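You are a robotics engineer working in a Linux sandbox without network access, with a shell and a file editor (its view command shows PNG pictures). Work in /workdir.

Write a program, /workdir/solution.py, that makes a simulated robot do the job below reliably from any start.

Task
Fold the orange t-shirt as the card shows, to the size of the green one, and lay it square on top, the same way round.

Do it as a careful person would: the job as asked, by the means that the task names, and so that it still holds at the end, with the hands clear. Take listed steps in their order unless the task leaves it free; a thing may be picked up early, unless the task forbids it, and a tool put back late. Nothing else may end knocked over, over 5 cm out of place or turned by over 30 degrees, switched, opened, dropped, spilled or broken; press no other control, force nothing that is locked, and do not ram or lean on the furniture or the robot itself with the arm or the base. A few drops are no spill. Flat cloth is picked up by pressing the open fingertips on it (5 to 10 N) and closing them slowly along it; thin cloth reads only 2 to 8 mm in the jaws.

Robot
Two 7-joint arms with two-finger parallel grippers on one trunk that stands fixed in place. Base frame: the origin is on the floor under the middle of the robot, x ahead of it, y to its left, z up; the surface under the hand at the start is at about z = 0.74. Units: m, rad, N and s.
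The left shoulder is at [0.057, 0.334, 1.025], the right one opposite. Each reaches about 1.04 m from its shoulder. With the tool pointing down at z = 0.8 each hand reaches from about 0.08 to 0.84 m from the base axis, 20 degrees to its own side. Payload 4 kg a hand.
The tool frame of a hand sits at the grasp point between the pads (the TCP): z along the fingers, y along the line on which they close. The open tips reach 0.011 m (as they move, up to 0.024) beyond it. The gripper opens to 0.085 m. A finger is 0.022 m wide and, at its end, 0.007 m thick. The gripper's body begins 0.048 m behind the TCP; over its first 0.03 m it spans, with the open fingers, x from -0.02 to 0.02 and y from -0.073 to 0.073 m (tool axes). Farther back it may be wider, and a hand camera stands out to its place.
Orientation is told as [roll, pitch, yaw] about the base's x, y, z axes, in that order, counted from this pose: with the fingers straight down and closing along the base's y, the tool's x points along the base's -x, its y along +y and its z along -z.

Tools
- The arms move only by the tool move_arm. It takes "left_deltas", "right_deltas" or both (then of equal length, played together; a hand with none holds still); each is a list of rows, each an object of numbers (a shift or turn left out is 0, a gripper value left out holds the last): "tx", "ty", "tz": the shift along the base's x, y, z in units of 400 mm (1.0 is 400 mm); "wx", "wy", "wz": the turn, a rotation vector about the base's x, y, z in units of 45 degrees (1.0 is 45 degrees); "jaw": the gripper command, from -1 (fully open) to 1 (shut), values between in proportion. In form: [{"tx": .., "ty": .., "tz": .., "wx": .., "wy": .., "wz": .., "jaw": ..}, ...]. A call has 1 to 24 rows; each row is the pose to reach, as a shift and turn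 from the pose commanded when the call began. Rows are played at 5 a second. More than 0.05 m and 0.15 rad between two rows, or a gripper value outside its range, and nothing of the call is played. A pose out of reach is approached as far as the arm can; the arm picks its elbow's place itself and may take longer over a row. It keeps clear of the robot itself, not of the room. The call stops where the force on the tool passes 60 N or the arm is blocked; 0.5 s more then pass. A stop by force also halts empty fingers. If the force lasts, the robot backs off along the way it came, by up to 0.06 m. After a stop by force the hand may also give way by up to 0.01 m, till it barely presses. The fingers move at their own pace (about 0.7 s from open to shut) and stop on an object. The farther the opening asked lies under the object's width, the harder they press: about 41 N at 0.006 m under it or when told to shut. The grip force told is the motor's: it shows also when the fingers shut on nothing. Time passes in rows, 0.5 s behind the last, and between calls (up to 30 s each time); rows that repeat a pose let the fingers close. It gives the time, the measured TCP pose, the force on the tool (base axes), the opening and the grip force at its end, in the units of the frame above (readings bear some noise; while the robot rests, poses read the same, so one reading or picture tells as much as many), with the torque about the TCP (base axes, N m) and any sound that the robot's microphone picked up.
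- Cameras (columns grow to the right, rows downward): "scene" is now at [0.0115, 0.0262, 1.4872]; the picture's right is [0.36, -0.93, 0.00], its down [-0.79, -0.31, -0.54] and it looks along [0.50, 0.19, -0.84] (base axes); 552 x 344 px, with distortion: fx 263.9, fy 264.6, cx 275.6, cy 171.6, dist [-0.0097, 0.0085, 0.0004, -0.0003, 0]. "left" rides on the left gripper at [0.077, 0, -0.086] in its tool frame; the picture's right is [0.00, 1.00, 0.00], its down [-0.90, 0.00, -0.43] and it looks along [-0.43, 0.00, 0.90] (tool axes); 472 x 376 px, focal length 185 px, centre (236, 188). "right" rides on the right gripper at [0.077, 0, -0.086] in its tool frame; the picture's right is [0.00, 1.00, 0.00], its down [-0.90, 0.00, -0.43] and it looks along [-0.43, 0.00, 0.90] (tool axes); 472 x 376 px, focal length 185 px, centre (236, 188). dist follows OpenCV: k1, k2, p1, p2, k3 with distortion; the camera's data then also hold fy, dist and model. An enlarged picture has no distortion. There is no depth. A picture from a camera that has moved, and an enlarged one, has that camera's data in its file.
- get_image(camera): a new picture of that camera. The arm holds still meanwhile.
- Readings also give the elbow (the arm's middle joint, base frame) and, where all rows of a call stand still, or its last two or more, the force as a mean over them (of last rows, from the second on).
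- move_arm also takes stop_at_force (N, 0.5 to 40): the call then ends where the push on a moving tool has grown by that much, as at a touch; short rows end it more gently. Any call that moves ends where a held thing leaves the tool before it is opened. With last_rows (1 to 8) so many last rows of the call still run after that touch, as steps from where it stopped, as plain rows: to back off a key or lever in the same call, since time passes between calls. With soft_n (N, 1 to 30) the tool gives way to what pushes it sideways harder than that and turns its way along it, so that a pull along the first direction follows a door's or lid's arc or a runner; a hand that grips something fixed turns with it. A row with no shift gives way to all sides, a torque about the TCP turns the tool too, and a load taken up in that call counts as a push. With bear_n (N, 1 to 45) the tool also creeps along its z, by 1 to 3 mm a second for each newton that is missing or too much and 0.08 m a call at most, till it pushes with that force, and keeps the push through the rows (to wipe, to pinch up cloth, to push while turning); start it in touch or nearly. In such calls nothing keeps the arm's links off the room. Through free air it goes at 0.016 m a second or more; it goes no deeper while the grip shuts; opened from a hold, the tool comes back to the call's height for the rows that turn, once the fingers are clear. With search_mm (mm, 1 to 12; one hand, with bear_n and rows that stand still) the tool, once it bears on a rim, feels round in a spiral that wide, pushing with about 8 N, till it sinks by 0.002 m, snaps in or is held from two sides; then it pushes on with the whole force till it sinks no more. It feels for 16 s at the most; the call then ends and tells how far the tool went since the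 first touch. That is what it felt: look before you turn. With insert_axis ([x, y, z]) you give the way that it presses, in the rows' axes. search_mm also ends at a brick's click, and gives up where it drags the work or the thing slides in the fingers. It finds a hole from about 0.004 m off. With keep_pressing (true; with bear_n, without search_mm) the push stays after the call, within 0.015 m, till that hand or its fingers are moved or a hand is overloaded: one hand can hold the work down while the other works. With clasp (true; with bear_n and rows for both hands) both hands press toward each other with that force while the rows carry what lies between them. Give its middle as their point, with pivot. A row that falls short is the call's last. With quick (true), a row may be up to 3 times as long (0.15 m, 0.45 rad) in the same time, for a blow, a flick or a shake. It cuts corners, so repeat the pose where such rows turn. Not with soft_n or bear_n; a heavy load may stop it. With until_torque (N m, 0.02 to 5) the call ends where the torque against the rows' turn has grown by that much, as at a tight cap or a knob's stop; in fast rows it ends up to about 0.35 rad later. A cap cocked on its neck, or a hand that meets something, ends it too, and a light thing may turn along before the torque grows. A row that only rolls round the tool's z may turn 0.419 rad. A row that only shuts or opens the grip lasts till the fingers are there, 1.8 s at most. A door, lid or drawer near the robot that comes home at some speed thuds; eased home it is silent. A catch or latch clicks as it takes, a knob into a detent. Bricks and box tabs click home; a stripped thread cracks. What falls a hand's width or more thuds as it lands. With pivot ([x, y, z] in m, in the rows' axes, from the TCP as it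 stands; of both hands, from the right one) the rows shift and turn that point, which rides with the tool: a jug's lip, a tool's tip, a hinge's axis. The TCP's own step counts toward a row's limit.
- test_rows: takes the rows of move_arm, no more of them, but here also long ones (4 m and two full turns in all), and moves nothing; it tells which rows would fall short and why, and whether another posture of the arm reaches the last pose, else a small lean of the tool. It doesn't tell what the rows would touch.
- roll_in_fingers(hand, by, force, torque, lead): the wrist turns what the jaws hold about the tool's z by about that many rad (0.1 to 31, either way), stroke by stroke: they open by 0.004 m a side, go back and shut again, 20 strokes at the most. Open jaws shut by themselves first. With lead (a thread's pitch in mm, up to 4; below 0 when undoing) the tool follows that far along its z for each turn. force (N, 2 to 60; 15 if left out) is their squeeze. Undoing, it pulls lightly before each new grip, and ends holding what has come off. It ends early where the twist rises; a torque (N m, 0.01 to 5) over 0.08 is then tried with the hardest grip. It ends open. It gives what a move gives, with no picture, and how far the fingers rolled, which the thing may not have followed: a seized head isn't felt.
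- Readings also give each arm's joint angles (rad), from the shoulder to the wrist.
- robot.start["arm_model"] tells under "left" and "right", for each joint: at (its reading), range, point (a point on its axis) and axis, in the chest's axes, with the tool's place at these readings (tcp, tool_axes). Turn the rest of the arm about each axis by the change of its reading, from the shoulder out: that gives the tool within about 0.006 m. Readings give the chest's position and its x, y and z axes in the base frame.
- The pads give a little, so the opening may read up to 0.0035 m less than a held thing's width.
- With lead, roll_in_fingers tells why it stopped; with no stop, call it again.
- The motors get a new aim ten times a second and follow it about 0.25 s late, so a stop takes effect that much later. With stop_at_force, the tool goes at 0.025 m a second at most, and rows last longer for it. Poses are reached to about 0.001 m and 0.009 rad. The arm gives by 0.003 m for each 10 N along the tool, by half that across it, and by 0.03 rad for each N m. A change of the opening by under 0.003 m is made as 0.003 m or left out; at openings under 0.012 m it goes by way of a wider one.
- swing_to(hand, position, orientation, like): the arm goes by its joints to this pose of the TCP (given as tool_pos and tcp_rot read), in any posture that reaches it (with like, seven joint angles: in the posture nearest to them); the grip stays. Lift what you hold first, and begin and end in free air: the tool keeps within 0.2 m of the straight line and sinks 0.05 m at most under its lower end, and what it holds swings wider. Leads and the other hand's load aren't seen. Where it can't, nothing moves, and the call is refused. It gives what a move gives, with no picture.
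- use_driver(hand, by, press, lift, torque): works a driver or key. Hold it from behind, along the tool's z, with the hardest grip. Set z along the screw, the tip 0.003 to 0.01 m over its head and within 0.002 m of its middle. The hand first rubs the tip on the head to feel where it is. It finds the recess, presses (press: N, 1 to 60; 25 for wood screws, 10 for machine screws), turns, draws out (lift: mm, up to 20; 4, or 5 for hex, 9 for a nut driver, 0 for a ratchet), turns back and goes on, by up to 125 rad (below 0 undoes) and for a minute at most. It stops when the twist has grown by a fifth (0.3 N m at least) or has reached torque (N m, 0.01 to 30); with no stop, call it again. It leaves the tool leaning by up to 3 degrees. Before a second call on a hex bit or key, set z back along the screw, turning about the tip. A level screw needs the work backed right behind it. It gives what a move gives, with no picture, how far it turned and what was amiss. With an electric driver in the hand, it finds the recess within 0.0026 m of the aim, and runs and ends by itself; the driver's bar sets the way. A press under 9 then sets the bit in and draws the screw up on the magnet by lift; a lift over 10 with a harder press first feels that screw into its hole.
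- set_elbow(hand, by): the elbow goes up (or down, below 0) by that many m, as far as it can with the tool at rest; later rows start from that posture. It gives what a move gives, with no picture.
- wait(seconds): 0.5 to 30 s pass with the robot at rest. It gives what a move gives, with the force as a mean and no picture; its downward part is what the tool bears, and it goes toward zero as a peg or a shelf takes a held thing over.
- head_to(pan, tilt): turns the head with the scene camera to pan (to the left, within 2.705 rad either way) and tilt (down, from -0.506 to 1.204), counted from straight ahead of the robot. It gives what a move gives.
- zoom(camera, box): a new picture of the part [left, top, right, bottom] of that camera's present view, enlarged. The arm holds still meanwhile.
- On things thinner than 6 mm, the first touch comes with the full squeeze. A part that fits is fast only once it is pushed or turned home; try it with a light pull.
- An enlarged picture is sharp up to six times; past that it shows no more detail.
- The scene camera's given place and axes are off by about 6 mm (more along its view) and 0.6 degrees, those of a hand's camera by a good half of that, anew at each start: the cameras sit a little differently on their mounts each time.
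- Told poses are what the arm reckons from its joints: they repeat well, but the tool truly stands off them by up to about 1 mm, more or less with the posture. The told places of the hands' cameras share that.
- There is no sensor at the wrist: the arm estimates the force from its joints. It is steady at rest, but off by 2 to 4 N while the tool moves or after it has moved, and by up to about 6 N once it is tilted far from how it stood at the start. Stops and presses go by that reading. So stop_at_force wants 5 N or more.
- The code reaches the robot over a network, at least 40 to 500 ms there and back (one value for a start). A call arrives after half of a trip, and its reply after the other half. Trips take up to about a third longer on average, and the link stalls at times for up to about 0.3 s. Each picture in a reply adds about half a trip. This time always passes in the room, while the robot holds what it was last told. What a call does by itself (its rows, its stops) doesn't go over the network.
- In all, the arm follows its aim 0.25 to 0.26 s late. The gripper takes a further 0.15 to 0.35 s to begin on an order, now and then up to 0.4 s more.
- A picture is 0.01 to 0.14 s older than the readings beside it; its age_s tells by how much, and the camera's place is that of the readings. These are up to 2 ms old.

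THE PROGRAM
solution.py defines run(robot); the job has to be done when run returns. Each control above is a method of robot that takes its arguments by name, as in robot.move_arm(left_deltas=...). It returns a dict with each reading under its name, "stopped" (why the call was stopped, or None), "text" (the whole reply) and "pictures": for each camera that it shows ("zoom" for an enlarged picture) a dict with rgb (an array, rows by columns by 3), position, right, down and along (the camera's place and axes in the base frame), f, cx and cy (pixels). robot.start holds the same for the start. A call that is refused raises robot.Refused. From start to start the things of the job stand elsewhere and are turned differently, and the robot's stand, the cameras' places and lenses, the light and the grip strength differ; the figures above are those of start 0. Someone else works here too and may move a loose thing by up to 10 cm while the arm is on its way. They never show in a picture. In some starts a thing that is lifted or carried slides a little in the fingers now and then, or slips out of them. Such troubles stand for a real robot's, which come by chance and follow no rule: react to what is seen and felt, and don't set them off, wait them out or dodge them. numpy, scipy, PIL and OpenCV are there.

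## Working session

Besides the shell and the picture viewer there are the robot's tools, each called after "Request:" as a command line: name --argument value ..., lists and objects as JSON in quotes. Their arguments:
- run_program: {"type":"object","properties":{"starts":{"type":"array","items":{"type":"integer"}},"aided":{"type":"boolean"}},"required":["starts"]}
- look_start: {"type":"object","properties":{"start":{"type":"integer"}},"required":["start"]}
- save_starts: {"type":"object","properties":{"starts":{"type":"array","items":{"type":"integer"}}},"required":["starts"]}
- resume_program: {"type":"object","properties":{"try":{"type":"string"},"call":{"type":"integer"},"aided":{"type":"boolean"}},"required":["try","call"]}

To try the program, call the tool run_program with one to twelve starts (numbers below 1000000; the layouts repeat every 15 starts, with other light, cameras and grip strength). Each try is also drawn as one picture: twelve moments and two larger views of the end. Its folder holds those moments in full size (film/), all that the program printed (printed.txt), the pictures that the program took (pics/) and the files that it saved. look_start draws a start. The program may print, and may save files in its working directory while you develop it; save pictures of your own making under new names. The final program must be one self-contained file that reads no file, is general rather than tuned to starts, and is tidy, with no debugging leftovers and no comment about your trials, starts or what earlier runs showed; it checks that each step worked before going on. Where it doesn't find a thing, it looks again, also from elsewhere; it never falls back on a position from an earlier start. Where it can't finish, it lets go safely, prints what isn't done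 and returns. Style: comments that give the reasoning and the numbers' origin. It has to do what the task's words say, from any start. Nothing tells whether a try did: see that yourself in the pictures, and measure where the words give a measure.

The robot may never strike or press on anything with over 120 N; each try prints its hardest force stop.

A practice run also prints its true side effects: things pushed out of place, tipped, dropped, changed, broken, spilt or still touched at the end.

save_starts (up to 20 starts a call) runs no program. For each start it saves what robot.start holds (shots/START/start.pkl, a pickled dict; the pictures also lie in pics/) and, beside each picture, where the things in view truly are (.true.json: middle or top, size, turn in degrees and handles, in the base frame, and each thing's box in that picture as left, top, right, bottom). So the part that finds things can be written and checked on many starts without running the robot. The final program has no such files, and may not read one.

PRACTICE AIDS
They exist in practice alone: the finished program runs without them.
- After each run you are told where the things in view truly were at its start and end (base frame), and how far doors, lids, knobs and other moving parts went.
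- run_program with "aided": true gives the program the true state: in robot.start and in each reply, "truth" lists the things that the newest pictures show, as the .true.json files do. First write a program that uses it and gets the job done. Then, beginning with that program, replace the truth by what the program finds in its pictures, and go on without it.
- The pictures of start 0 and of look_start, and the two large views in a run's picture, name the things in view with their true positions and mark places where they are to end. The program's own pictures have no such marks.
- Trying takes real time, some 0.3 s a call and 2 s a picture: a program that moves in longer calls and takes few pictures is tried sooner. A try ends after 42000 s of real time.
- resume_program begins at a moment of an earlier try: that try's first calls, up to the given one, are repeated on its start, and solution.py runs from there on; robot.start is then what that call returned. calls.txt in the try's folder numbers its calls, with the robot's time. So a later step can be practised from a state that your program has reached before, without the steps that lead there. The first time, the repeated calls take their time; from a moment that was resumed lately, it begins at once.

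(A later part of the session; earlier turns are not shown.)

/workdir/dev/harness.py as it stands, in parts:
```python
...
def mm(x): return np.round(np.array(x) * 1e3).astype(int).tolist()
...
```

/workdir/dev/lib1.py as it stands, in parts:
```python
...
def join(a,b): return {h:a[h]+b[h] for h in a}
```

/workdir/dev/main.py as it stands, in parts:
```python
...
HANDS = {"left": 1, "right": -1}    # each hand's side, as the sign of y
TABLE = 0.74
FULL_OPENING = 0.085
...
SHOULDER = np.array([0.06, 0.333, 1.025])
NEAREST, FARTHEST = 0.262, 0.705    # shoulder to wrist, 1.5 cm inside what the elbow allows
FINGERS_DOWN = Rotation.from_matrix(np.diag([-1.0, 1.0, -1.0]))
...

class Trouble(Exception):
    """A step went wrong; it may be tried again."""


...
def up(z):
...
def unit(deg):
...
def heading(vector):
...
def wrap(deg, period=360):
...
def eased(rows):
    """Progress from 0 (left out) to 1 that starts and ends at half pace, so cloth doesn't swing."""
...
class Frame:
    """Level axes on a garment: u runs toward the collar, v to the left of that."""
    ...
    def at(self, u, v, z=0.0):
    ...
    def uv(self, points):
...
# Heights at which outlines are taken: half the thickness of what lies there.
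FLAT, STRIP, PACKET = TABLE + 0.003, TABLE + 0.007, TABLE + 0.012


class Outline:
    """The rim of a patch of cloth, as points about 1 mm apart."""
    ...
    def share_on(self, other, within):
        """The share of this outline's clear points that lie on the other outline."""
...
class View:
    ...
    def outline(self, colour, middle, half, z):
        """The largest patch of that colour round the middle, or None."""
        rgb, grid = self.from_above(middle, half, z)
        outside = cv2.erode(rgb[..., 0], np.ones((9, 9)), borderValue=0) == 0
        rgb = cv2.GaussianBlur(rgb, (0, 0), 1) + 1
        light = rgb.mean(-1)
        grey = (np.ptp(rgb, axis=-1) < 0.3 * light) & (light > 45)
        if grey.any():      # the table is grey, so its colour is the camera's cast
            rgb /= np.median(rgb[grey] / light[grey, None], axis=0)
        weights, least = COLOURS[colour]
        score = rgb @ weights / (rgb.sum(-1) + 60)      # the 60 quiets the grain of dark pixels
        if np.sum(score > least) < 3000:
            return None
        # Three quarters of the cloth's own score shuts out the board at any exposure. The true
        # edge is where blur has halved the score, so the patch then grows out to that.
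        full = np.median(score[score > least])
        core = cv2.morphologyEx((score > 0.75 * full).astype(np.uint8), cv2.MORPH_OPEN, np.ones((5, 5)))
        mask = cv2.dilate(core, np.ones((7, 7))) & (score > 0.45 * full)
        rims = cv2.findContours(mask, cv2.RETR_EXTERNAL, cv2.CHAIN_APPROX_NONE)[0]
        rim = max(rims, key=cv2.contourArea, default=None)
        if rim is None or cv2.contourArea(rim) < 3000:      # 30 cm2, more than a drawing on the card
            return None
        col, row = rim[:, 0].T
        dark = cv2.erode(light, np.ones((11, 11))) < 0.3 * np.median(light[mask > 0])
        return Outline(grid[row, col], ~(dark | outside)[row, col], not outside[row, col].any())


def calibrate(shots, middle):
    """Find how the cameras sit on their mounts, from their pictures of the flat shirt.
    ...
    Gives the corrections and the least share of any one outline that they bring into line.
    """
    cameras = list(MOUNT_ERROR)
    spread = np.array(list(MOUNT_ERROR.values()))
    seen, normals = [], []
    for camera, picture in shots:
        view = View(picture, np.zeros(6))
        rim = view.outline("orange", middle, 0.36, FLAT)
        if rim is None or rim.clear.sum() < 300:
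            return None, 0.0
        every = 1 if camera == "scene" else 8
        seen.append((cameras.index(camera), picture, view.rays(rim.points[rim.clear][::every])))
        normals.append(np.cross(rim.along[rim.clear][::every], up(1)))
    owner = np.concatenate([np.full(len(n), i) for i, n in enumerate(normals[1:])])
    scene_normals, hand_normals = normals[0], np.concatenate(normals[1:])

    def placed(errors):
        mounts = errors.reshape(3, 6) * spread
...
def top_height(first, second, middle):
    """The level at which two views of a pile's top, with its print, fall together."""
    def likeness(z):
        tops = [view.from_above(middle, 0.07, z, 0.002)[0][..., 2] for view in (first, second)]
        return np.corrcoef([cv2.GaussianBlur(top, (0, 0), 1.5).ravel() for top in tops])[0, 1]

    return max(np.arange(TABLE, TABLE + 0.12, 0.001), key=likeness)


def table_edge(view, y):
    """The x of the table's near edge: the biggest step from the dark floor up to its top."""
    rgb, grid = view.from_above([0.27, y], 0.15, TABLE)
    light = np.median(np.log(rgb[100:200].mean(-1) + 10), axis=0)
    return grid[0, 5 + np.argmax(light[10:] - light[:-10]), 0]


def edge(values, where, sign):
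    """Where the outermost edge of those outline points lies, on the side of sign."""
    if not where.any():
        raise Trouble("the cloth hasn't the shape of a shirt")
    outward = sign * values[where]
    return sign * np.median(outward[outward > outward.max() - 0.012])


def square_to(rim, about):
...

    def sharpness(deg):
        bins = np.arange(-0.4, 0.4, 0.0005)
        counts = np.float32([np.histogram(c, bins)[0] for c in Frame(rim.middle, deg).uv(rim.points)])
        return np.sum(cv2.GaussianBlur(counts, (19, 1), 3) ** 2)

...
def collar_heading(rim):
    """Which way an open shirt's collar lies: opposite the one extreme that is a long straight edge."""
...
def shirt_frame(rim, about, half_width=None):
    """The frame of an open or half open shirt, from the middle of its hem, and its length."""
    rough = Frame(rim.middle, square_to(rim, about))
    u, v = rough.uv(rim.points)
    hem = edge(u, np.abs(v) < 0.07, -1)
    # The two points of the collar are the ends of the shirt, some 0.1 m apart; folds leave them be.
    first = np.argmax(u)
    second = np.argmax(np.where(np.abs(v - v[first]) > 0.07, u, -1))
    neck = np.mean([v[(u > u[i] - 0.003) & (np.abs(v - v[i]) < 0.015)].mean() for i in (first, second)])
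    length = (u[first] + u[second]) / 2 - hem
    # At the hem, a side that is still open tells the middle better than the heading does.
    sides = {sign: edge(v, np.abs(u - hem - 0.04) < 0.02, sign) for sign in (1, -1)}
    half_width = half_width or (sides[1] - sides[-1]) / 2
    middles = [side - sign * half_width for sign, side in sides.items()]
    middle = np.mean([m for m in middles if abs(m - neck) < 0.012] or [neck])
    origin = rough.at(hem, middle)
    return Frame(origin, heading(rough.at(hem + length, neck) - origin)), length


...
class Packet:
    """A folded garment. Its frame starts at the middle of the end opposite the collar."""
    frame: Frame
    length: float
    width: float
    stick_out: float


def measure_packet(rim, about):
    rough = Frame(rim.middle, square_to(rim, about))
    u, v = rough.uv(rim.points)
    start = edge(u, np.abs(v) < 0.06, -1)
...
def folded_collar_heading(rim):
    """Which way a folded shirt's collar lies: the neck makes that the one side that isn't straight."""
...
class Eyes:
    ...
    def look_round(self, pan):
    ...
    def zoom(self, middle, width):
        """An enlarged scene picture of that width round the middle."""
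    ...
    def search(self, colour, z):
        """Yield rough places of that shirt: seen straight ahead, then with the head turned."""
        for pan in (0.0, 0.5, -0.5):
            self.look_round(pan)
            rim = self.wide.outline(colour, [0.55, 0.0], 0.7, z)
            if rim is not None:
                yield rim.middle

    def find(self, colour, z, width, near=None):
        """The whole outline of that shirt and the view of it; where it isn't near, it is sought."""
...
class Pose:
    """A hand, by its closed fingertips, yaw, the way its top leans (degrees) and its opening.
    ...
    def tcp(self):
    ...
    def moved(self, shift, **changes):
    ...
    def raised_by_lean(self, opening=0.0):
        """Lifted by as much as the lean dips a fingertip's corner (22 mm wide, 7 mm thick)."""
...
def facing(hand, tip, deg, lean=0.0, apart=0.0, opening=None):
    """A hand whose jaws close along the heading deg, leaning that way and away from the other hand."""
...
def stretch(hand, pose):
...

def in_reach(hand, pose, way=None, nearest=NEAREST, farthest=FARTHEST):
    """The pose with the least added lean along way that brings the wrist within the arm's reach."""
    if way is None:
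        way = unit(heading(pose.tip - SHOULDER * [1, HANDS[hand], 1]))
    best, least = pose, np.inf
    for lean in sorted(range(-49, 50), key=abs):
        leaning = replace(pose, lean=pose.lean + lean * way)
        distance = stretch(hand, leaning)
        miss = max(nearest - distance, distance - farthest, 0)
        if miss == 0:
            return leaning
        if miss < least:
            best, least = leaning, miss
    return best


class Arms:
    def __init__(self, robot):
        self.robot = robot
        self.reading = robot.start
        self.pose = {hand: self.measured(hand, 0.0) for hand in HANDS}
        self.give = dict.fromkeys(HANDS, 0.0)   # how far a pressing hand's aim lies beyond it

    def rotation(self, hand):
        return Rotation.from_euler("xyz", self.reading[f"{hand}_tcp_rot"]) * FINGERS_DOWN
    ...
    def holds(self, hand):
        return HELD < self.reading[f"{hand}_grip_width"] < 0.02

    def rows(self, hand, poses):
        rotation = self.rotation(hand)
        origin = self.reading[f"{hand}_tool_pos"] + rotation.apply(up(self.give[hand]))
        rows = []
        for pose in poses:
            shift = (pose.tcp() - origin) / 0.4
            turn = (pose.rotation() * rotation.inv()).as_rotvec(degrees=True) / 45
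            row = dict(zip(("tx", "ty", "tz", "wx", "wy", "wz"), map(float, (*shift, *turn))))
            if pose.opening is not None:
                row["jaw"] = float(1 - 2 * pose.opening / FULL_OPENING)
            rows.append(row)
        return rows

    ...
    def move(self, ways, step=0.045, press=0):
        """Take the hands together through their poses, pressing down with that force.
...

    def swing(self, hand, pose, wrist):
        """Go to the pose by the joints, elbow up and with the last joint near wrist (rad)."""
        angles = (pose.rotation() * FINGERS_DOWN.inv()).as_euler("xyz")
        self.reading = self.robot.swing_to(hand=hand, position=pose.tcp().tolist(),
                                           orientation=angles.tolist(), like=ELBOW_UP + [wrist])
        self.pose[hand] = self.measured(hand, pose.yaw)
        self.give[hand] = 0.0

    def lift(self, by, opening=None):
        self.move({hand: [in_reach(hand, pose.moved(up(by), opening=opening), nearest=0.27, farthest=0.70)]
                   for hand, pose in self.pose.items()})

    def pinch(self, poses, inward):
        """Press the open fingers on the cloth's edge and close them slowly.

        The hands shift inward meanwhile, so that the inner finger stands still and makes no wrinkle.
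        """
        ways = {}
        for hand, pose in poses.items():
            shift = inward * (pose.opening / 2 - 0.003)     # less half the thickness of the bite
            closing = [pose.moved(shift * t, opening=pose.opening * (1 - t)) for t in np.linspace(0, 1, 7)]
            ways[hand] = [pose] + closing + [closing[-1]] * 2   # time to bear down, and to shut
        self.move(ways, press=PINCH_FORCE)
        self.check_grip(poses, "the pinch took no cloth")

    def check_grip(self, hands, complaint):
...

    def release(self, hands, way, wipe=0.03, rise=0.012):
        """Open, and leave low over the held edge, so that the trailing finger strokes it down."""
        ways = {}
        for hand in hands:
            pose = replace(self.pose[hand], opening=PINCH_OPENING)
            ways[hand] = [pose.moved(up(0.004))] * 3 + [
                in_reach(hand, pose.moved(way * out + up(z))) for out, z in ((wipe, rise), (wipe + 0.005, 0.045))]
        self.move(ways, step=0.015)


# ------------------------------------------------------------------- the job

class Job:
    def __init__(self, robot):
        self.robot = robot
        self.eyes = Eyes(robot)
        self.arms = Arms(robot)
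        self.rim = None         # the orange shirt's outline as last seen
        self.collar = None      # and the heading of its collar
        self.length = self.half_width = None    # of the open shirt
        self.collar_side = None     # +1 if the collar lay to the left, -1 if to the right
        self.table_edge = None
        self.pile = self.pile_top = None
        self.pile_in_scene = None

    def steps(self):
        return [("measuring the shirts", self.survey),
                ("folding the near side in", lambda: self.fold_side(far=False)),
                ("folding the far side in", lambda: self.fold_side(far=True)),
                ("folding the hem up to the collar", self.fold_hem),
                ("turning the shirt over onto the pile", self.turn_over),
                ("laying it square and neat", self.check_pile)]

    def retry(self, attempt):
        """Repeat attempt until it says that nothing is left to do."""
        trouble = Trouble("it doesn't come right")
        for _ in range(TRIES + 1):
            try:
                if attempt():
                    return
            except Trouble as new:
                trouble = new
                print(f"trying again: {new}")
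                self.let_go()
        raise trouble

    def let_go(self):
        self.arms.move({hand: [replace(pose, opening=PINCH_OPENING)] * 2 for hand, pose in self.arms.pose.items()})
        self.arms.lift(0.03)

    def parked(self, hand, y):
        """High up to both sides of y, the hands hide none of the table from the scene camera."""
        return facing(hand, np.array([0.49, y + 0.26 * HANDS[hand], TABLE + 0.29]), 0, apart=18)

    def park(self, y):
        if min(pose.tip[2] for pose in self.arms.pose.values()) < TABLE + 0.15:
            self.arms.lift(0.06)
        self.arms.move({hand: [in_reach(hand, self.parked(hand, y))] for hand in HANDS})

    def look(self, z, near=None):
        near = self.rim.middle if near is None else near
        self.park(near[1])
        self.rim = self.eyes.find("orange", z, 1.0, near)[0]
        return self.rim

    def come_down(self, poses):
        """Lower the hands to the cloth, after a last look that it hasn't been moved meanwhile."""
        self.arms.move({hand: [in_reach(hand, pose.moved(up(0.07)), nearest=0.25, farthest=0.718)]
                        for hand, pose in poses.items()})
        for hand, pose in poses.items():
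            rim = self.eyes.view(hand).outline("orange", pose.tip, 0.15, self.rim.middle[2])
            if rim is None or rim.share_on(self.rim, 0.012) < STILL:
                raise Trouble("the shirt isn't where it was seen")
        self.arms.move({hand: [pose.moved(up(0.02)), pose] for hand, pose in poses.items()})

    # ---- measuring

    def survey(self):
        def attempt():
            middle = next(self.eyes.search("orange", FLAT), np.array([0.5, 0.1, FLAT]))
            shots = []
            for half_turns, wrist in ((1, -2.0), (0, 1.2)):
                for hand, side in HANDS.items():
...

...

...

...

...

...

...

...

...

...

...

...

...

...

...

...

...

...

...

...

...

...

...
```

View /tmp/a.png

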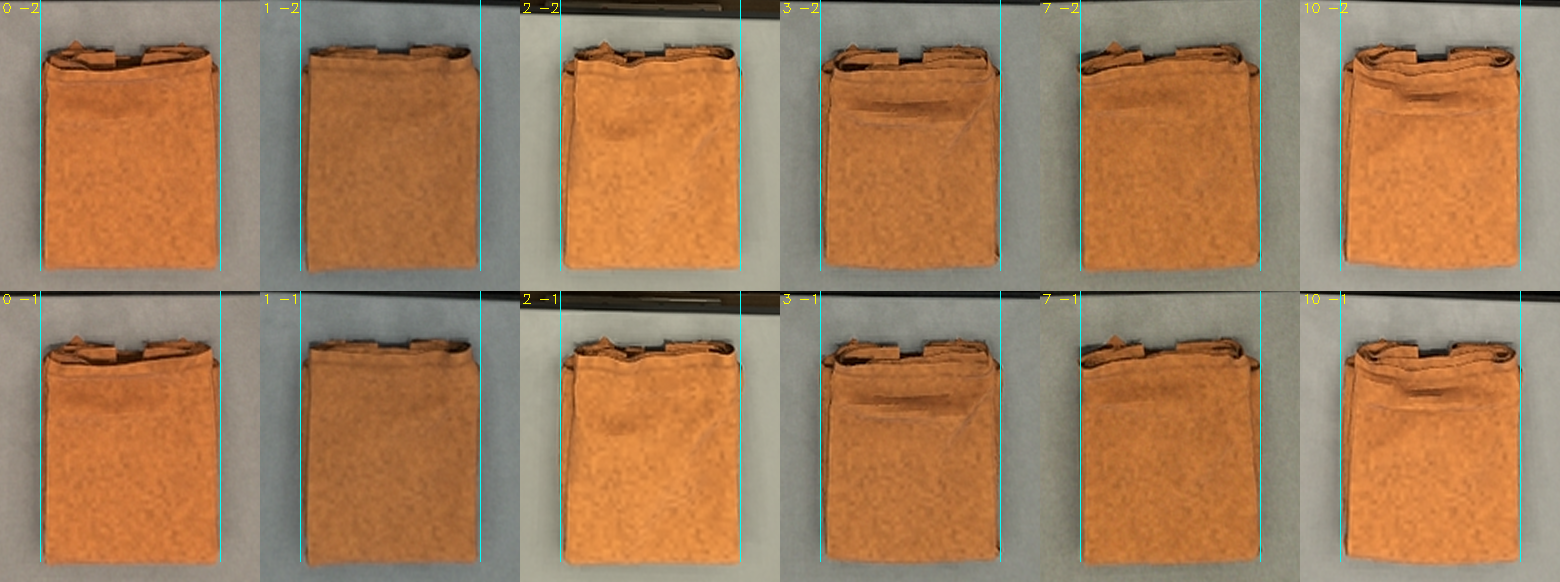

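```bash
cd /workdir/dev; cp main.py main_010.py; python - <<'E'
s=open('main.py').read()
def rep(a,b,n=1):
    global s
    assert s.count(a)==n,(s.count(a),a)
    s=s.replace(a,b)
def block(a,b,new):
    global s
    i=s.index(a); j=s.index(b,i) if b else len(s)
    s=s[:i]+new+s[j:]

block('NEAREST, FARTHEST = 0.262','class Trouble','''NEAREST, FARTHEST = 0.247, 0.72     # shoulder to wrist, at the two ends of the elbow's range
FINGERS_DOWN = Rotation.from_matrix(np.diag([-1.0, 1.0, -1.0]))
ELBOW_UP = [-0.2, 0.6, -0.7, 1.6, 0.4, 1.2]     # joints 1 to 6, all far from their ends
HEAD_TILT = 1.05                    # rad; puts the middle of the table mid-picture

# ---- What the task calls neat.
EDGE_LIMIT = 0.025
STICK_OUT_LIMIT = 0.015
ROUNDS = 7              # looks per step: it takes up to four, which leaves three for mishaps

# ---- Pinching. The jaws close across an edge, the outer finger just off it, to scoop up every ply.
PINCH_FORCE = 7         # N; the middle of the 5 to 10 that flat cloth wants
DRAG_FORCE = 5          # N; the least push that stands out from the error of the force reading
OPENING = 0.03          # a bite that fills the pads and leaves only a short stub to lay flat
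WIDE_OPENING = 0.04     # a sleeve's pointed tip and the thick fold need a deeper bite
OFF_EDGE = 0.003        # about the error of a seen edge
HALF_BITE = 0.003       # half the thickness of bunched cloth in the jaws
HELD = 0.001            # cloth reads 2 mm or more in the jaws, nothing reads 0
APART = 20              # sideways lean that keeps two hands' cameras off each other

# ---- Folding. Cloth doesn't crease but rounds over, and the bend uses up length: the line that an
# edge is mirrored in lies outside the finished edge by about half of what is stacked there.
SIDE_BEND = 0.009
HEM_BEND = 0.015
TAPER = 0.026           # the short flap at the hem springs back, and has to hide under the collar half
HEM_GRIP = 0.72         # share of the half width: a finger's width in from the rolled sides

# ---- Turning over.
FOLD_GRIP = 0.83        # share of the half width: at the corners, so that neither droops
FOLD_LEAN = 10          # sets the inner finger 7 mm up, on the pressed layers, the outer on the table
CLEARANCE = 0.033       # of the hanging collar over the pile; the bite adds as much again
LAY_BEYOND = 0.04       # the collar is drawn back by about this much as it bends over and settles
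LAY_INSIDE = 0.038      # from the fingertips to the fold: the depth of the bite
LAY_HEIGHT = 0.027      # of the fingertips over the pile: the thickness of the folded shirt
LAY_LEAN = -25          # back toward the robot, which lengthens the reach at the pile's far edge
SKEW = 1.5              # 5 mm at the collar, about what the hand cameras can tell
LAYS = 3


''')

rep('''        return Outline(grid[row, col], ~(dark | outside)[row, col], not outside[row, col].any())''',
'''        return Outline(grid[row, col], ~(dark | outside)[row, col], not outside[row, col].any())''')
rep('''        dark = cv2.erode(light, np.ones((11, 11))) < 0.3 * np.median(light[mask > 0])
''','''        dark = cv2.erode(light, np.ones((11, 11))) < 0.3 * np.median(light[mask > 0])   # the fingers
''')
rep('''        if rim is None or rim.clear.sum() < 300:
''','''        if rim is None or rim.clear.sum() < 300:    # 0.3 m of edge takes in a corner or two
''')
rep('''    """The level at which two views of a pile's top, with its print, fall together."""
''','''    """The level at which two views of a pile's top fall together; its print shows best in blue."""
''')
rep('''    """The x of the table's near edge: the biggest step from the dark floor up to its top."""
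''','''    """The x of the table's near edge: the biggest step from the dark floor up to its top.

    It is sought from just ahead of the robot's stand (0.12) to well under the hands (0.42).
    """
''')
rep('''    """Where the outermost edge of those outline points lies, on the side of sign."""
''','''    """Where those outline points end on the side of sign: the median of their outermost 12 mm."""
''')
rep('''    def sharpness(deg):
''','''    def sharpness(deg):     # greatest where the straight edges each fall into one bin
''')
rep('''    middle = np.mean([m for m in middles if abs(m - neck) < 0.012] or [neck])
''','''    middle = np.mean([m for m in middles if abs(m - neck) < 0.012] or [neck])   # a folded side is far off
''')
rep('''            rim = self.wide.outline(colour, [0.55, 0.0], 0.7, z)
''','''            rim = self.wide.outline(colour, [0.55, 0.0], 0.7, z)    # all that the arms can reach
''')

block('def in_reach(','class Arms','''def in_reach(hand, pose, way=None, spare=0.015):
    """The pose with the least added lean along way that leaves the arm's reach that much to spare."""
    if way is None:
        way = unit(heading(pose.tip - SHOULDER * [1, HANDS[hand], 1]))
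    best, least = pose, np.inf
    for lean in sorted(range(-49, 50), key=abs):    # at 50 degrees the gripper's body nears the table
        leaning = replace(pose, lean=pose.lean + lean * way)
        distance = stretch(hand, leaning)
        miss = max(NEAREST - distance, distance - FARTHEST) + spare
        if miss <= 0:
            return leaning
        if miss < least:
            best, least = leaning, miss
    return best


''')
rep('''        return HELD < self.reading[f"{hand}_grip_width"] < 0.02
''','''        return HELD < self.reading[f"{hand}_grip_width"] < OPENING * 2 / 3
''')
rep('''            shift = (pose.tcp() - origin) / 0.4
''','''            shift = (pose.tcp() - origin) / 0.4     # rows count in 0.4 m and in 45 degrees
''')
rep('''    def swing(self, hand, pose, wrist):''','''    def progress(self, ways):
        """The index of the pose on those ways that the hands have come to."""
        hand = next(iter(ways))
        return np.argmin([np.linalg.norm(pose.tip - self.pose[hand].tip) for pose in ways[hand]])

    def swing(self, hand, pose, wrist):''')
block('    def lift(self','    def pinch(','''    def lift(self, by):
        self.move({hand: [in_reach(hand, pose.moved(up(by), opening=None), spare=0.022)]
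                   for hand, pose in self.pose.items()})

''')
rep('''            shift = inward * (pose.opening / 2 - 0.003)     # less half the thickness of the bite
''','''            shift = inward * (pose.opening / 2 - HALF_BITE)
''')
block('    def release(self','# ------------------------------------------------------------------- the job','''    def release(self, hands, way, wipe=OPENING, rise=0.012):
        """Open, and leave low over the held edge, so that the trailing finger strokes it down."""
        ways = {}
        for hand in hands:
            pose = replace(self.pose[hand], opening=OPENING)
            opened = [pose.moved(up(0.004))] * 3    # three rows give the fingers time
            ways[hand] = opened + [in_reach(hand, pose.moved(way * wipe + up(rise))),
                                   in_reach(hand, pose.moved(way * (wipe + 0.005) + up(0.045)))]
        self.move(ways, step=0.015)


''')

block('class Job:',None,'''class Job:
    def __init__(self, robot):
        self.eyes = Eyes(robot)
        self.arms = Arms(robot)
        self.rim = None             # the orange shirt's outline as last seen
        self.collar = None          # and the heading of its collar
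        self.collar_side = None     # +1 if the collar lay to the left at first, -1 if to the right
        self.length = self.half_width = None    # of the open shirt
        self.table_edge = None
        self.pile = self.pile_top = self.pile_in_scene = None

    def steps(self):
        return [("measuring the shirts", self.survey),
                ("folding the near side in", lambda: self.fold_side(far=False)),
                ("folding the far side in", lambda: self.fold_side(far=True)),
                ("folding the hem up to the collar", self.fold_hem),
                ("turning the shirt over onto the pile", self.turn_over),
                ("laying it square and neat", self.check_result)]

    def repeat(self, attempt):
        """Repeat attempt, which begins with a look, until it says that nothing is left to do."""
        trouble = Trouble("it doesn't come right")
        for _ in range(ROUNDS):
            try:
                if attempt():
                    return
            except Trouble as new:
                trouble = new
                print(f"trying again: {new}")
                self.let_go()
        raise trouble

    def let_go(self):
        self.arms.move({hand: [replace(pose, opening=OPENING)] * 2 for hand, pose in self.arms.pose.items()})
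        self.arms.lift(0.03)

    @staticmethod
    def parked(hand, y):
        """Mid-reach, high up and to both sides of y, the hands hide no shirt from the scene camera."""
        return facing(hand, np.array([0.49, y + 0.26 * HANDS[hand], TABLE + 0.29]), 0, apart=18)

    def look(self, z, near):
        if min(pose.tip[2] for pose in self.arms.pose.values()) < TABLE + 0.15:
            self.arms.lift(0.06)    # straight up first, clear of the cloth and the pile
        self.arms.move({hand: [in_reach(hand, self.parked(hand, near[1]))] for hand in HANDS})
        self.rim = self.eyes.find("orange", z, 1.0, near)[0]
        return self.rim

    def come_down(self, poses):
        """Lower the hands to the cloth, after a last look that it hasn't been moved meanwhile."""
        self.arms.move({hand: [in_reach(hand, pose.moved(up(0.07)), spare=0.003)] for hand, pose in poses.items()})
        for hand, pose in poses.items():
            rim = self.eyes.view(hand).outline("orange", pose.tip, 0.15, self.rim.middle[2])
            # Two cameras see a thick edge up to 12 mm apart; shadows may spoil some of the outline.
            if rim is None or rim.share_on(self.rim, 0.012) < 0.7:
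                raise Trouble("the shirt isn't where it was seen")
        self.arms.move({hand: [pose.moved(up(0.02)), pose] for hand, pose in poses.items()})

    def carry(self, ways):
        """Move with the hands holding; if one loses the cloth, it is taken back the way it came."""
        start = dict(self.arms.pose)
        try:
            self.arms.move(ways)
            self.arms.check_grip(ways, "the cloth slipped out")
        except Trouble:
            self.take_back(ways, start, self.arms.progress(ways))
            raise

    def take_back(self, ways, start, got):
        self.arms.move({hand: way[got::-1] + [start[hand].moved(up(0.008))] for hand, way in ways.items()})

    # ---- measuring

    def survey(self):
        def attempt():
            middle = next(self.eyes.search("orange", FLAT), None)
            y = 0.0 if middle is None else middle[1]    # the hands may hide it until they are parked
            shots = []
            for half_turns, wrist in ((1, -2.0), (0, 1.2)):
                for hand, side in HANDS.items():
                    pose = self.parked(hand, y)
                    self.arms.swing(hand, replace(pose, yaw=pose.yaw + 180 * side * half_turns,
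                                                  lean=pose.lean / (1 + half_turns)), wrist)
                shots += [(hand, self.eyes.view(hand).picture) for hand in HANDS]
            rim, view = self.eyes.find("orange", FLAT, 1.0, middle)
            mounts, agreement = calibrate([("scene", view.picture)] + shots, rim.middle)
            if agreement < 0.7:
                raise Trouble("the cameras disagree on where the shirt lies")
            self.eyes.mounts = mounts
            self.eyes.look_round(0.0)
            self.table_edge = table_edge(self.eyes.wide, rim.middle[1])
            self.rim = self.eyes.find("orange", FLAT, 1.0, rim.middle)[0]
            frame, self.length = shirt_frame(self.rim, collar_heading(self.rim))
            u, v = frame.uv(self.rim.points)
            self.half_width = np.median(np.abs(v[(u > 0.02) & (u < 0.4 * self.length)]))    # below the sleeves
            self.collar = frame.deg
            self.collar_side = np.sign(frame.u[1])
            self.measure_pile()
            return True

        self.repeat(attempt)

    def view_from_above(self, middle):
        """The right hand's view straight down from 0.3 m; its camera looks 25 degrees off the fingers."""
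        tip = np.array([middle[0], middle[1] - 0.12, TABLE + 0.24])
        self.arms.move({"right": [in_reach("right", facing("right", tip, 0, apart=25, opening=FULL_OPENING))]})
        return self.eyes.view("right")

    def measure_pile(self):
        rough_top = TABLE + 0.04    # only to aim the cameras, whose two views then give the height
        rim = self.eyes.find("green", rough_top, 0.5)[0]
        above = self.view_from_above(rim.middle)
        rim, scene = self.eyes.find("green", rough_top, 0.5, rim.middle)
        self.pile_top = top_height(scene, above, rim.middle)
        # The rounded sides show about 6 mm under the top.
        rims = [view.outline("green", rim.middle, 0.2, self.pile_top - 0.006) for view in (above, scene)]
        if None in rims or rims[0].share_on(rims[1], 0.012) < 0.7:
            raise Trouble("the cameras disagree on where the pile stands")
        self.pile = measure_packet(rims[0], folded_collar_heading(rims[0]))
        self.pile_in_scene = rims[1]

    def pile_stands(self):
        """Whether most of what shows of the pile's outline is where it was, to the blur of an edge."""
        old = self.pile_in_scene
        rim = self.eyes.zoom(old.middle, 0.5).outline("green", old.middle, 0.2, old.middle[2])
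        return rim is not None and rim.share_on(old, 0.004) > 0.6

    def follow_pile(self):
        """With the hands full, shift the pile's measures by as much as the scene camera shows."""
        old = self.pile_in_scene
        rim = self.eyes.find("green", old.middle[2], 0.5, old.middle)[0]
        before = measure_packet(old, self.pile.frame.deg).frame
        now = measure_packet(rim, folded_collar_heading(rim))
        if not now.has_size_of(self.pile, 0.02):
            raise Trouble("the pile is partly hidden")
        self.pile.frame = Frame(now.frame.at(*before.uv(self.pile.frame.origin)),
                                wrap(self.pile.frame.deg + now.frame.deg - before.deg))
        self.pile_in_scene = rim

    # ---- sliding

    def slide(self, frame, goal, spots, yaws):
        """Press a closed hand on each spot (u, v) and draw the shirt from frame to goal."""
        turn = wrap(goal.deg - frame.deg)
        centre = np.mean(list(spots.values()), axis=0)
        distance = max(np.linalg.norm(frame.at(*spot) - goal.at(*spot)) for spot in spots.values())
        ways = {hand: [] for hand in spots}
        # Three rows to bear down, then 0.02 m a row; all in one call, so the press is never let off.
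        for t in (0, 0, 0, *eased(min(21, int(distance / 0.02) + 3))):
            now = Frame(frame.at(*centre) * (1 - t) + goal.at(*centre) * t, frame.deg + turn * t)
            for hand, spot in spots.items():
                tip = now.at(*(spot - centre), FLAT + 0.003)
                ways[hand].append(in_reach(hand, Pose(tip, yaws[hand] + turn * t, np.zeros(3), 0.0)))
        self.come_down({hand: way[0] for hand, way in ways.items()})
        self.arms.move(ways, press=DRAG_FORCE)
        self.collar = goal.deg
        return goal.at(self.length / 2, 0)

    # ---- step 2: sides and sleeves in

    def fold_side(self, far):
        def attempt():
            nonlocal near
            rim = self.look(FLAT, near)
            frame = shirt_frame(rim, self.collar, self.half_width)[0]
            near, self.collar = rim.middle, frame.deg
            away = np.sign(frame.v[0])
            sign = away if far else -away
            hem_hand, sleeve_hand = ("right", "left") if frame.u[1] > 0 else ("left", "right")
            u, v = frame.uv(rim.points)
            v = sign * v
            upper = u > self.length / 2
            sleeve = v[upper].max()
            # The side is taken a finger's width from the hem. The sleeve is taken at its tip, a
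            # little toward its closed upper edge: at the open cuff the plies would part.
            spots = {hem_hand: (0.02, edge(v, np.abs(u - 0.025) < 0.015, 1) + OFF_EDGE),
                     sleeve_hand: (u[upper & (v > sleeve - 0.003)].mean() + 0.007, sleeve + OFF_EDGE)}
            # What reaches less than a bite past the fold line is folded in already.
            spots = {hand: spot for hand, spot in spots.items() if spot[1] > self.pile.width / 2 + OPENING}
            if not spots:
                return True
            goal = self.place_for_side(frame, far, sleeve_hand, sleeve)
            if goal:
                # Pressed near both ends and on the near half, the cloth follows without bunching.
                held = -0.07 * away
                near = self.slide(frame, goal, {hem_hand: (0.07, held), sleeve_hand: (self.length - 0.09, held)},
                                  {hand: wrap(frame.deg + 90 * away) + 90 * side for hand, side in HANDS.items()})
            else:
                self.carry_side(frame, sign, spots, hem_hand)
            return False

        near = self.rim.middle
        self.repeat(attempt)

    def place_for_side(self, frame, far, sleeve_hand, sleeve):
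        """Where the shirt has to be slid before that side can be pinched, or None if it can now.

        The shirt is to lie crosswise, so that each hand has one end of the side before it.
        """
        deg = 90 * np.sign(frame.u[1])
        middle = frame.at(self.length / 2, 0)
        if far:
            # The sleeve lands as far inside the middle as the fold line lies outside it: the middle
            # stays 0.40 to 0.46 out, clear of the shoulder, as far as the sleeve's tip is reached.
            sleeve_y = middle[1] + self.length / 4 * np.sign(deg)
            x = 0.46
            while x > 0.40 and stretch(sleeve_hand, facing(
                    sleeve_hand, np.array([x + sleeve - WIDE_OPENING / 2, sleeve_y, TABLE]), 0, apart=10)
                    ) > FARTHEST - 0.02:
                x -= 0.005
            fits = abs(middle[0] - x) < 0.02
        else:
            # The sleeve's tip has to lie on the table, and no nearer than the bent arm reaches.
            x = max(0.27, self.table_edge + 0.03) + sleeve
            fits = x - 0.025 < middle[0] < x + 0.08
        if fits and abs(wrap(frame.deg - deg)) < 10:
            return None
        return Frame(np.array([x, middle[1], 0.0]) - unit(deg) * self.length / 2, deg)

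    def carry_side(self, frame, sign, spots, hem_hand):
        """Pinch the side at the spots (u, distance from the middle) and swing it over the fold line."""
        inward = -sign * frame.v
        across = heading(frame.v * np.sign(frame.v[0]))
        poses = {}
        for hand, (u, v) in spots.items():
            opening = OPENING if hand == hem_hand else WIDE_OPENING
            pose = facing(hand, frame.at(u, sign * (v - opening / 2), FLAT), across, opening=opening)
            poses[hand] = in_reach(hand, pose, frame.u, spare=0.005).raised_by_lean()
        self.come_down(poses)
        self.arms.pinch(poses, inward)
        hinge = self.pile.width / 2 + SIDE_BEND
        ways = {hand: [] for hand in poses}
        for hand, pose in poses.items():
            u, v = spots[hand]
            radius = v - pose.opening + HALF_BITE - hinge
            # The flap ends on top of the other layers; near its bend it stands higher.
            farther, higher = (TAPER, 0.014) if hand == hem_hand else (0.0, 0.010)
            for t in eased(14):
                # An arc a fifth flatter than a half circle keeps the flap slack: it can't drag the
                # shirt. The hands lean 30 degrees with it, so that the bite falls forward when let go.
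                tip = frame.at(u, sign * (hinge + radius * np.cos(np.pi * t) - farther * t),
                               pose.tip[2] + higher * t + 0.8 * radius * np.sin(np.pi * t))
                ways[hand].append(in_reach(hand, Pose(tip, pose.yaw, pose.lean + inward * 30 * t),
                                           unit(across), spare=0.003 + 0.03 * t))
        self.carry(ways)
        self.arms.release(poses, inward)

    # ---- step 3: hem up to the collar

    def fold_hem(self):
        def attempt():
            nonlocal near
            rim = self.look(STRIP, near)
            strip = measure_packet(rim, self.collar)
            near, self.collar = rim.middle, strip.frame.deg
            if strip.length < self.pile.length + 0.04:
                return True
            if strip.length < self.length - 0.04 or abs(strip.width - self.pile.width) > EDGE_LIMIT:
                raise Trouble("the shirt doesn't lie as a straight strip")
            if not self.pile_stands():
                self.measure_pile()
                return False
            # Lengthwise, collar toward the robot: both hands then work side by side, and turning
            # it over leaves the collar pointing away, as on the pile. The hem is kept in reach
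            # (0.735), the collar on the table, and the leaning right hand clear of the pile.
            goal = Frame([np.clip(self.table_edge + 0.035 + self.length, 0.70, 0.735),
                          max(0.08, self.pile_in_scene.middle[1] + 0.31)], 180)
            off = strip.frame.origin - goal.origin
            if abs(wrap(goal.deg - strip.frame.deg)) > 8 or not -0.03 < off[0] < 0.012 or abs(off[1]) > 0.04:
                near = self.turn_strip(strip.frame, goal)
            else:
                self.carry_hem(strip.frame)
            return False

        near = self.rim.middle
        self.repeat(attempt)

    def turn_strip(self, frame, goal):
        hem_hand, collar_hand = ("right", "left") if self.collar_side > 0 else ("left", "right")
        turn = wrap(goal.deg - frame.deg)
        # The hands turn with the cloth, so they start turned back, to end within the wrists' range.
        yaws = {hem_hand: 45 * HANDS[hem_hand] - turn, collar_hand: 180 * HANDS[collar_hand] - turn}
        # Near the ends, where the flaps overlap, they pin every layer and leave no tail to swing.
        near = self.slide(frame, goal, {hem_hand: (0.05, 0), collar_hand: (self.length - 0.045, 0)}, yaws)
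        # One hand now stands behind the other: they go up and apart before they turn.
        self.arms.lift(0.10)
        self.arms.move({hand: [in_reach(hand, pose.moved(np.array([0, 0.16 * HANDS[hand], 0.04])))]
                        for hand, pose in self.arms.pose.items()})
        return near

    def carry_hem(self, frame):
        aside = {hand: -side * HEM_GRIP * self.pile.width / 2 for hand, side in HANDS.items()}
        poses = {}
        for hand, v in aside.items():
            tip = frame.at(OPENING / 2 - OFF_EDGE, v, FLAT + 0.001)
            pose = facing(hand, tip, frame.deg - 180, apart=APART, opening=OPENING)
            poses[hand] = in_reach(hand, pose, frame.v, spare=0.002).raised_by_lean()
        self.come_down(poses)
        self.arms.pinch(poses, frame.u)
        hinge = self.length - self.pile.length - HEM_BEND
        radius = hinge - (OPENING - OFF_EDGE - HALF_BITE)
        ways = {hand: [] for hand in poses}
        for hand, pose in poses.items():
            for t in eased(22):
                # The same slack arc as for the sides. It ends 0.02 m up, on the collar half's
                # layers, and with half the lean, as the wrists are close to the shoulders there.
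                tip = frame.at(hinge - radius * np.cos(np.pi * t), aside[hand],
                               pose.tip[2] + 0.02 * t + 0.8 * radius * np.sin(np.pi * t))
                ways[hand].append(in_reach(hand, Pose(tip, pose.yaw, pose.lean + frame.u * 15 * t),
                                           frame.u, spare=0.002 + 0.016 * t))
        self.carry(ways)
        self.arms.release(poses, frame.u)

    # ---- step 4: turn over, on the pile

    def turn_over(self):
        def attempt():
            rim = self.look(PACKET, self.rim.middle)
            packet = measure_packet(rim, self.collar)
            if not packet.has_size_of(self.pile, 0.04):
                raise Trouble("the folded shirt hasn't the size of the pile")
            if not self.pile_stands():
                self.measure_pile()
                return False
            if np.linalg.norm((rim.middle - self.pile_in_scene.middle)[:2]) < self.pile.width:
                raise Trouble("the shirt lies against the pile, where it can't be taken up")
            self.pinch_fold(packet.frame)
            start = dict(self.arms.pose)
            holds = self.hanging_up(packet.frame)
            self.carry(self.ways_of(holds))
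            try:
                self.lay_on_pile(holds[-1])
            except Trouble:
                self.take_back(self.ways_of(holds), start, -1)
                raise
            return True

        self.repeat(attempt)
        # Level and longer than the bite is deep, this stroke smooths out the fold.
        self.arms.release(HANDS, -self.pile.frame.u, wipe=LAY_INSIDE + 0.012, rise=0.002)

    def pair(self, hold):
        """Both hands on the fold. A hold is the point between them, their heading and their lean."""
        middle, (deg, lean) = hold[:3], hold[3:]
        aside = unit(deg + 90) * FOLD_GRIP * self.pile.width / 2
        return {hand: in_reach(hand, facing(hand, middle + side * aside, deg, lean, APART), unit(deg), spare=0.005)
                for hand, side in HANDS.items()}

    def ways_of(self, holds):
        pairs = [self.pair(hold) for hold in holds]
        return {hand: [pair[hand] for pair in pairs] for hand in HANDS}

    def pinch_fold(self, frame):
        # Seen from the robot, the fold's round top shows 5 mm beyond its foot.
        middle = frame.at(0.005 + WIDE_OPENING / 2, 0, TABLE + 0.001)
        poses = {hand: replace(pose, opening=WIDE_OPENING).raised_by_lean(WIDE_OPENING)
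                 for hand, pose in self.pair(np.r_[middle, frame.deg - 180, FOLD_LEAN]).items()}
        self.come_down(poses)
        self.arms.pinch(poses, frame.u)

    def hanging_up(self, frame):
        """The holds that raise the fold until the shirt hangs, its front now facing away.

        They arch over half the shirt's length, so that it peels off the table and isn't dragged.
        """
        start = np.mean([pose.tip for pose in self.arms.pose.values()], axis=0)
        height = self.pile_top - TABLE + self.pile.length + CLEARANCE
        return [np.r_[start + frame.u * self.pile.length / 2 * (1 - np.cos(t * np.pi / 2))
                      + up(height * np.sin(t * np.pi / 2)), wrap(frame.deg - 180), FOLD_LEAN * (1 - t)]
                for t in eased(18)]

    def convey(self, start, end):
        """Carry the hanging shirt from hold to hold, at 0.12 m/s, at which it hardly swings."""
        rows = int(np.linalg.norm(end[:3] - start[:3]) / 0.024) + 2
        self.arms.move(self.ways_of([start + (end - start) * t for t in eased(rows)]))
        self.arms.check_grip(HANDS, "the fold slipped out")
        return end

    def laying_down(self, turn):
        """The holds that touch the collar down at the pile's far edge and draw the fold back over it."""
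        line = Frame(self.pile.frame.at(LAY_INSIDE, 0), self.pile.frame.deg + turn)
        run = self.pile.length + LAY_BEYOND - LAY_INSIDE
        high, low = self.pile_top + self.pile.length + CLEARANCE, self.pile_top + LAY_HEIGHT
        touch = high - 0.04     # the clearance, and a little for the collar to bend on
        holds = [np.r_[line.at(run, 0, high + (touch - high) * t), line.deg, LAY_LEAN] for t in (0, *eased(4))]
        for t in eased(18):
            bow = 0.3 * t * (1 - t)     # back a little sooner than down: the cloth stays taut
            tip = line.at(run * (1 - t - bow), 0, low + (touch - low) * (1 - t + bow))
            holds.append(np.r_[tip, line.deg, LAY_LEAN * (1 - t)])
        return holds

    def lay_on_pile(self, aside):
        """Take the shirt from the hold aside to the pile and lay it down there, still holding it.

        A fold that sits a little askew in the fingers puts the collar off to one side. That shows
        while the hands still hold, so they take the shirt up again and lay it turned the other way.
        """
        hold, turn, lays = aside, 0.0, 0
        for _ in range(ROUNDS):
            above, *holds = self.laying_down(turn)
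            hold = self.convey(hold, above)
            if not self.pile_stands():
                hold = self.convey(hold, aside)     # from there the shirt hides none of the pile
                self.follow_pile()
                continue
            ways = self.ways_of(holds)
            try:
                self.arms.move(ways)
            except Trouble:     # a shirt that slips when half laid is best laid down in full
                self.arms.move({hand: way[self.arms.progress(ways):] for hand, way in ways.items()})
            lays += 1
            skew = self.skew_on_pile()
            if abs(skew) < SKEW or lays == LAYS or not all(map(self.arms.holds, HANDS)):
                return
            turn -= skew
            self.arms.move(self.ways_of(holds[-2::-1]))
        raise Trouble("the pile doesn't stay in place")

    def skew_on_pile(self):
        """The angle by which the held shirt's collar half is off the pile's middle line; 0 if unseen."""
        pile = self.pile.frame
        reach = 0.75 * self.pile.length     # just below the sloping shoulders
        sides = []
        for hand, side in HANDS.items():    # each hand's camera sees its own side
            rim = self.eyes.view(hand).outline("orange", pile.at(reach / 2, 0), 0.2, self.pile_top + ON_PILE)
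            if rim is None:
                return 0.0
            u, v = pile.uv(rim.points[rim.clear])
            beside = (np.abs(u - reach) < 0.025) & (side * v > self.pile.width / 4)
            if not beside.any():
                return 0.0
            sides.append(edge(v, beside, side))
        return np.degrees(np.arctan2(np.mean(sides), reach - LAY_INSIDE))

    def check_result(self):
        pile = self.pile
        middle = pile.frame.at(pile.length / 2, 0)
        self.arms.lift(0.09)
        self.arms.move({"left": [self.parked("left", 0.0)]})
        rim = self.view_from_above(middle).outline("orange", middle, 0.22, self.pile_top + ON_PILE)
        if rim is None:
            raise Trouble("the shirt isn't on the pile")
        shirt = measure_packet(rim, pile.frame.deg)
        corners = [(along, side) for along in (0, 1) for side in (-0.5, 0.5)]
        off = max(np.abs(np.array(pile.frame.uv(shirt.frame.at(along * shirt.length, side * shirt.width)))
                         - [along * pile.length, side * pile.width]).max() for along, side in corners)
        report = (f"{shirt.length * 1000:.0f} x {shirt.width * 1000:.0f} mm on a pile of {pile.length * 1000:.0f} x "
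                  f"{pile.width * 1000:.0f}, edges within {off * 1000:.0f} mm, {shirt.stick_out * 1000:.0f} mm sticks out")
        if not shirt.has_size_of(pile, EDGE_LIMIT) or off > EDGE_LIMIT or shirt.stick_out > STICK_OUT_LIMIT:
            raise Trouble(report)
        print(f"folded and on the pile: {report}")


def run(robot):
    job = Job(robot)
    steps = job.steps()
    for done, (_, step) in enumerate(steps):
        try:
            step()
        # A ValueError comes of an outline so unlike a shirt's that a measure finds no points on it.
        except (Trouble, robot.Refused, ValueError) as trouble:
            print(f"not done: {', '.join(name for name, _ in steps[done:])} ({trouble})")
            try:
                job.let_go()
                job.arms.lift(0.08)
            except (Trouble, robot.Refused) as stuck:
                print(f"the hands couldn't be lifted clear ({stuck})")
            return
''')
rep('''    stick_out: float

''','''    stick_out: float

    def has_size_of(self, other, within):
        return max(abs(self.length - other.length), abs(self.width - other.width)) <= within

''')
rep('''FLAT, STRIP, PACKET = TABLE + 0.003, TABLE + 0.007, TABLE + 0.012
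''','''FLAT, STRIP, PACKET = TABLE + 0.003, TABLE + 0.007, TABLE + 0.012
ON_PILE = 0.014     # over the pile's top
''')
open('main.py','w').write(s)
E
python -m pyflakes main.py 2>&1 | head; awk 'length>120{print FILENAME": "FNR": "length}' main.py; wc -l main.py; (for n in 0 1 2 3 4 5 6 7 8 9 10 11 12 13 14; do python fake2.py /workdir/dev/main.py $n > /tmp/f$n.txt 2>&1 & done; wait); cat /tmp/f{0..14}.txt
```

```text
python3.13: No module named pyflakes
main.py: 1026: 123
1046 main.py
folded and on the pile: 221 x 180 mm on a pile of 221 x 180, edges within 5 mm, 1 mm sticks out
0 calls 92 t 144 pinches 4 cpu 56
folded and on the pile: 221 x 180 mm on a pile of 221 x 180, edges within 4 mm, 1 mm sticks out
1 calls 92 t 145 pinches 4 cpu 55
folded and on the pile: 221 x 180 mm on a pile of 221 x 180, edges within 4 mm, 1 mm sticks out
2 calls 92 t 145 pinches 4 cpu 52
folded and on the pile: 221 x 180 mm on a pile of 221 x 180, edges within 4 mm, 1 mm sticks out
3 calls 92 t 144 pinches 4 cpu 56
folded and on the pile: 221 x 181 mm on a pile of 221 x 181, edges within 4 mm, 1 mm sticks out
4 calls 92 t 144 pinches 4 cpu 56
folded and on the pile: 221 x 181 mm on a pile of 221 x 179, edges within 4 mm, 1 mm sticks out
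5 calls 92 t 146 pinches 4 cpu 56
folded and on the pile: 220 x 180 mm on a pile of 221 x 180, edges within 4 mm, 1 mm sticks out
6 calls 93 t 145 pinches 4 cpu 54
folded and on the pile: 222 x 181 mm on a pile of 221 x 180, edges within 5 mm, 1 mm sticks out
7 calls 92 t 144 pinches 4 cpu 46
folded and on the pile: 222 x 180 mm on a pile of 220 x 179, edges within 5 mm, 1 mm sticks out
8 calls 92 t 145 pinches 4 cpu 55
folded and on the pile: 221 x 180 mm on a pile of 220 x 180, edges within 4 mm, 2 mm sticks out
9 calls 92 t 144 pinches 4 cpu 55
folded and on the pile: 221 x 181 mm on a pile of 220 x 179, edges within 5 mm, 1 mm sticks out
10 calls 92 t 144 pinches 4 cpu 54
folded and on the pile: 221 x 180 mm on a pile of 220 x 180, edges within 5 mm, 1 mm sticks out
11 calls 92 t 144 pinches 4 cpu 53
folded and on the pile: 220 x 179 mm on a pile of 220 x 179, edges within 4 mm, 1 mm sticks out
12 calls 92 t 145 pinches 4 cpu 55
folded and on the pile: 222 x 181 mm on a pile of 221 x 180, edges within 5 mm, 1 mm sticks out
13 calls 93 t 146 pinches 4 cpu 53
folded and on the pile: 220 x 180 mm on a pile of 221 x 180, edges within 4 mm, 1 mm sticks out
14 calls 92 t 144 pinches 4 cpu 55
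```

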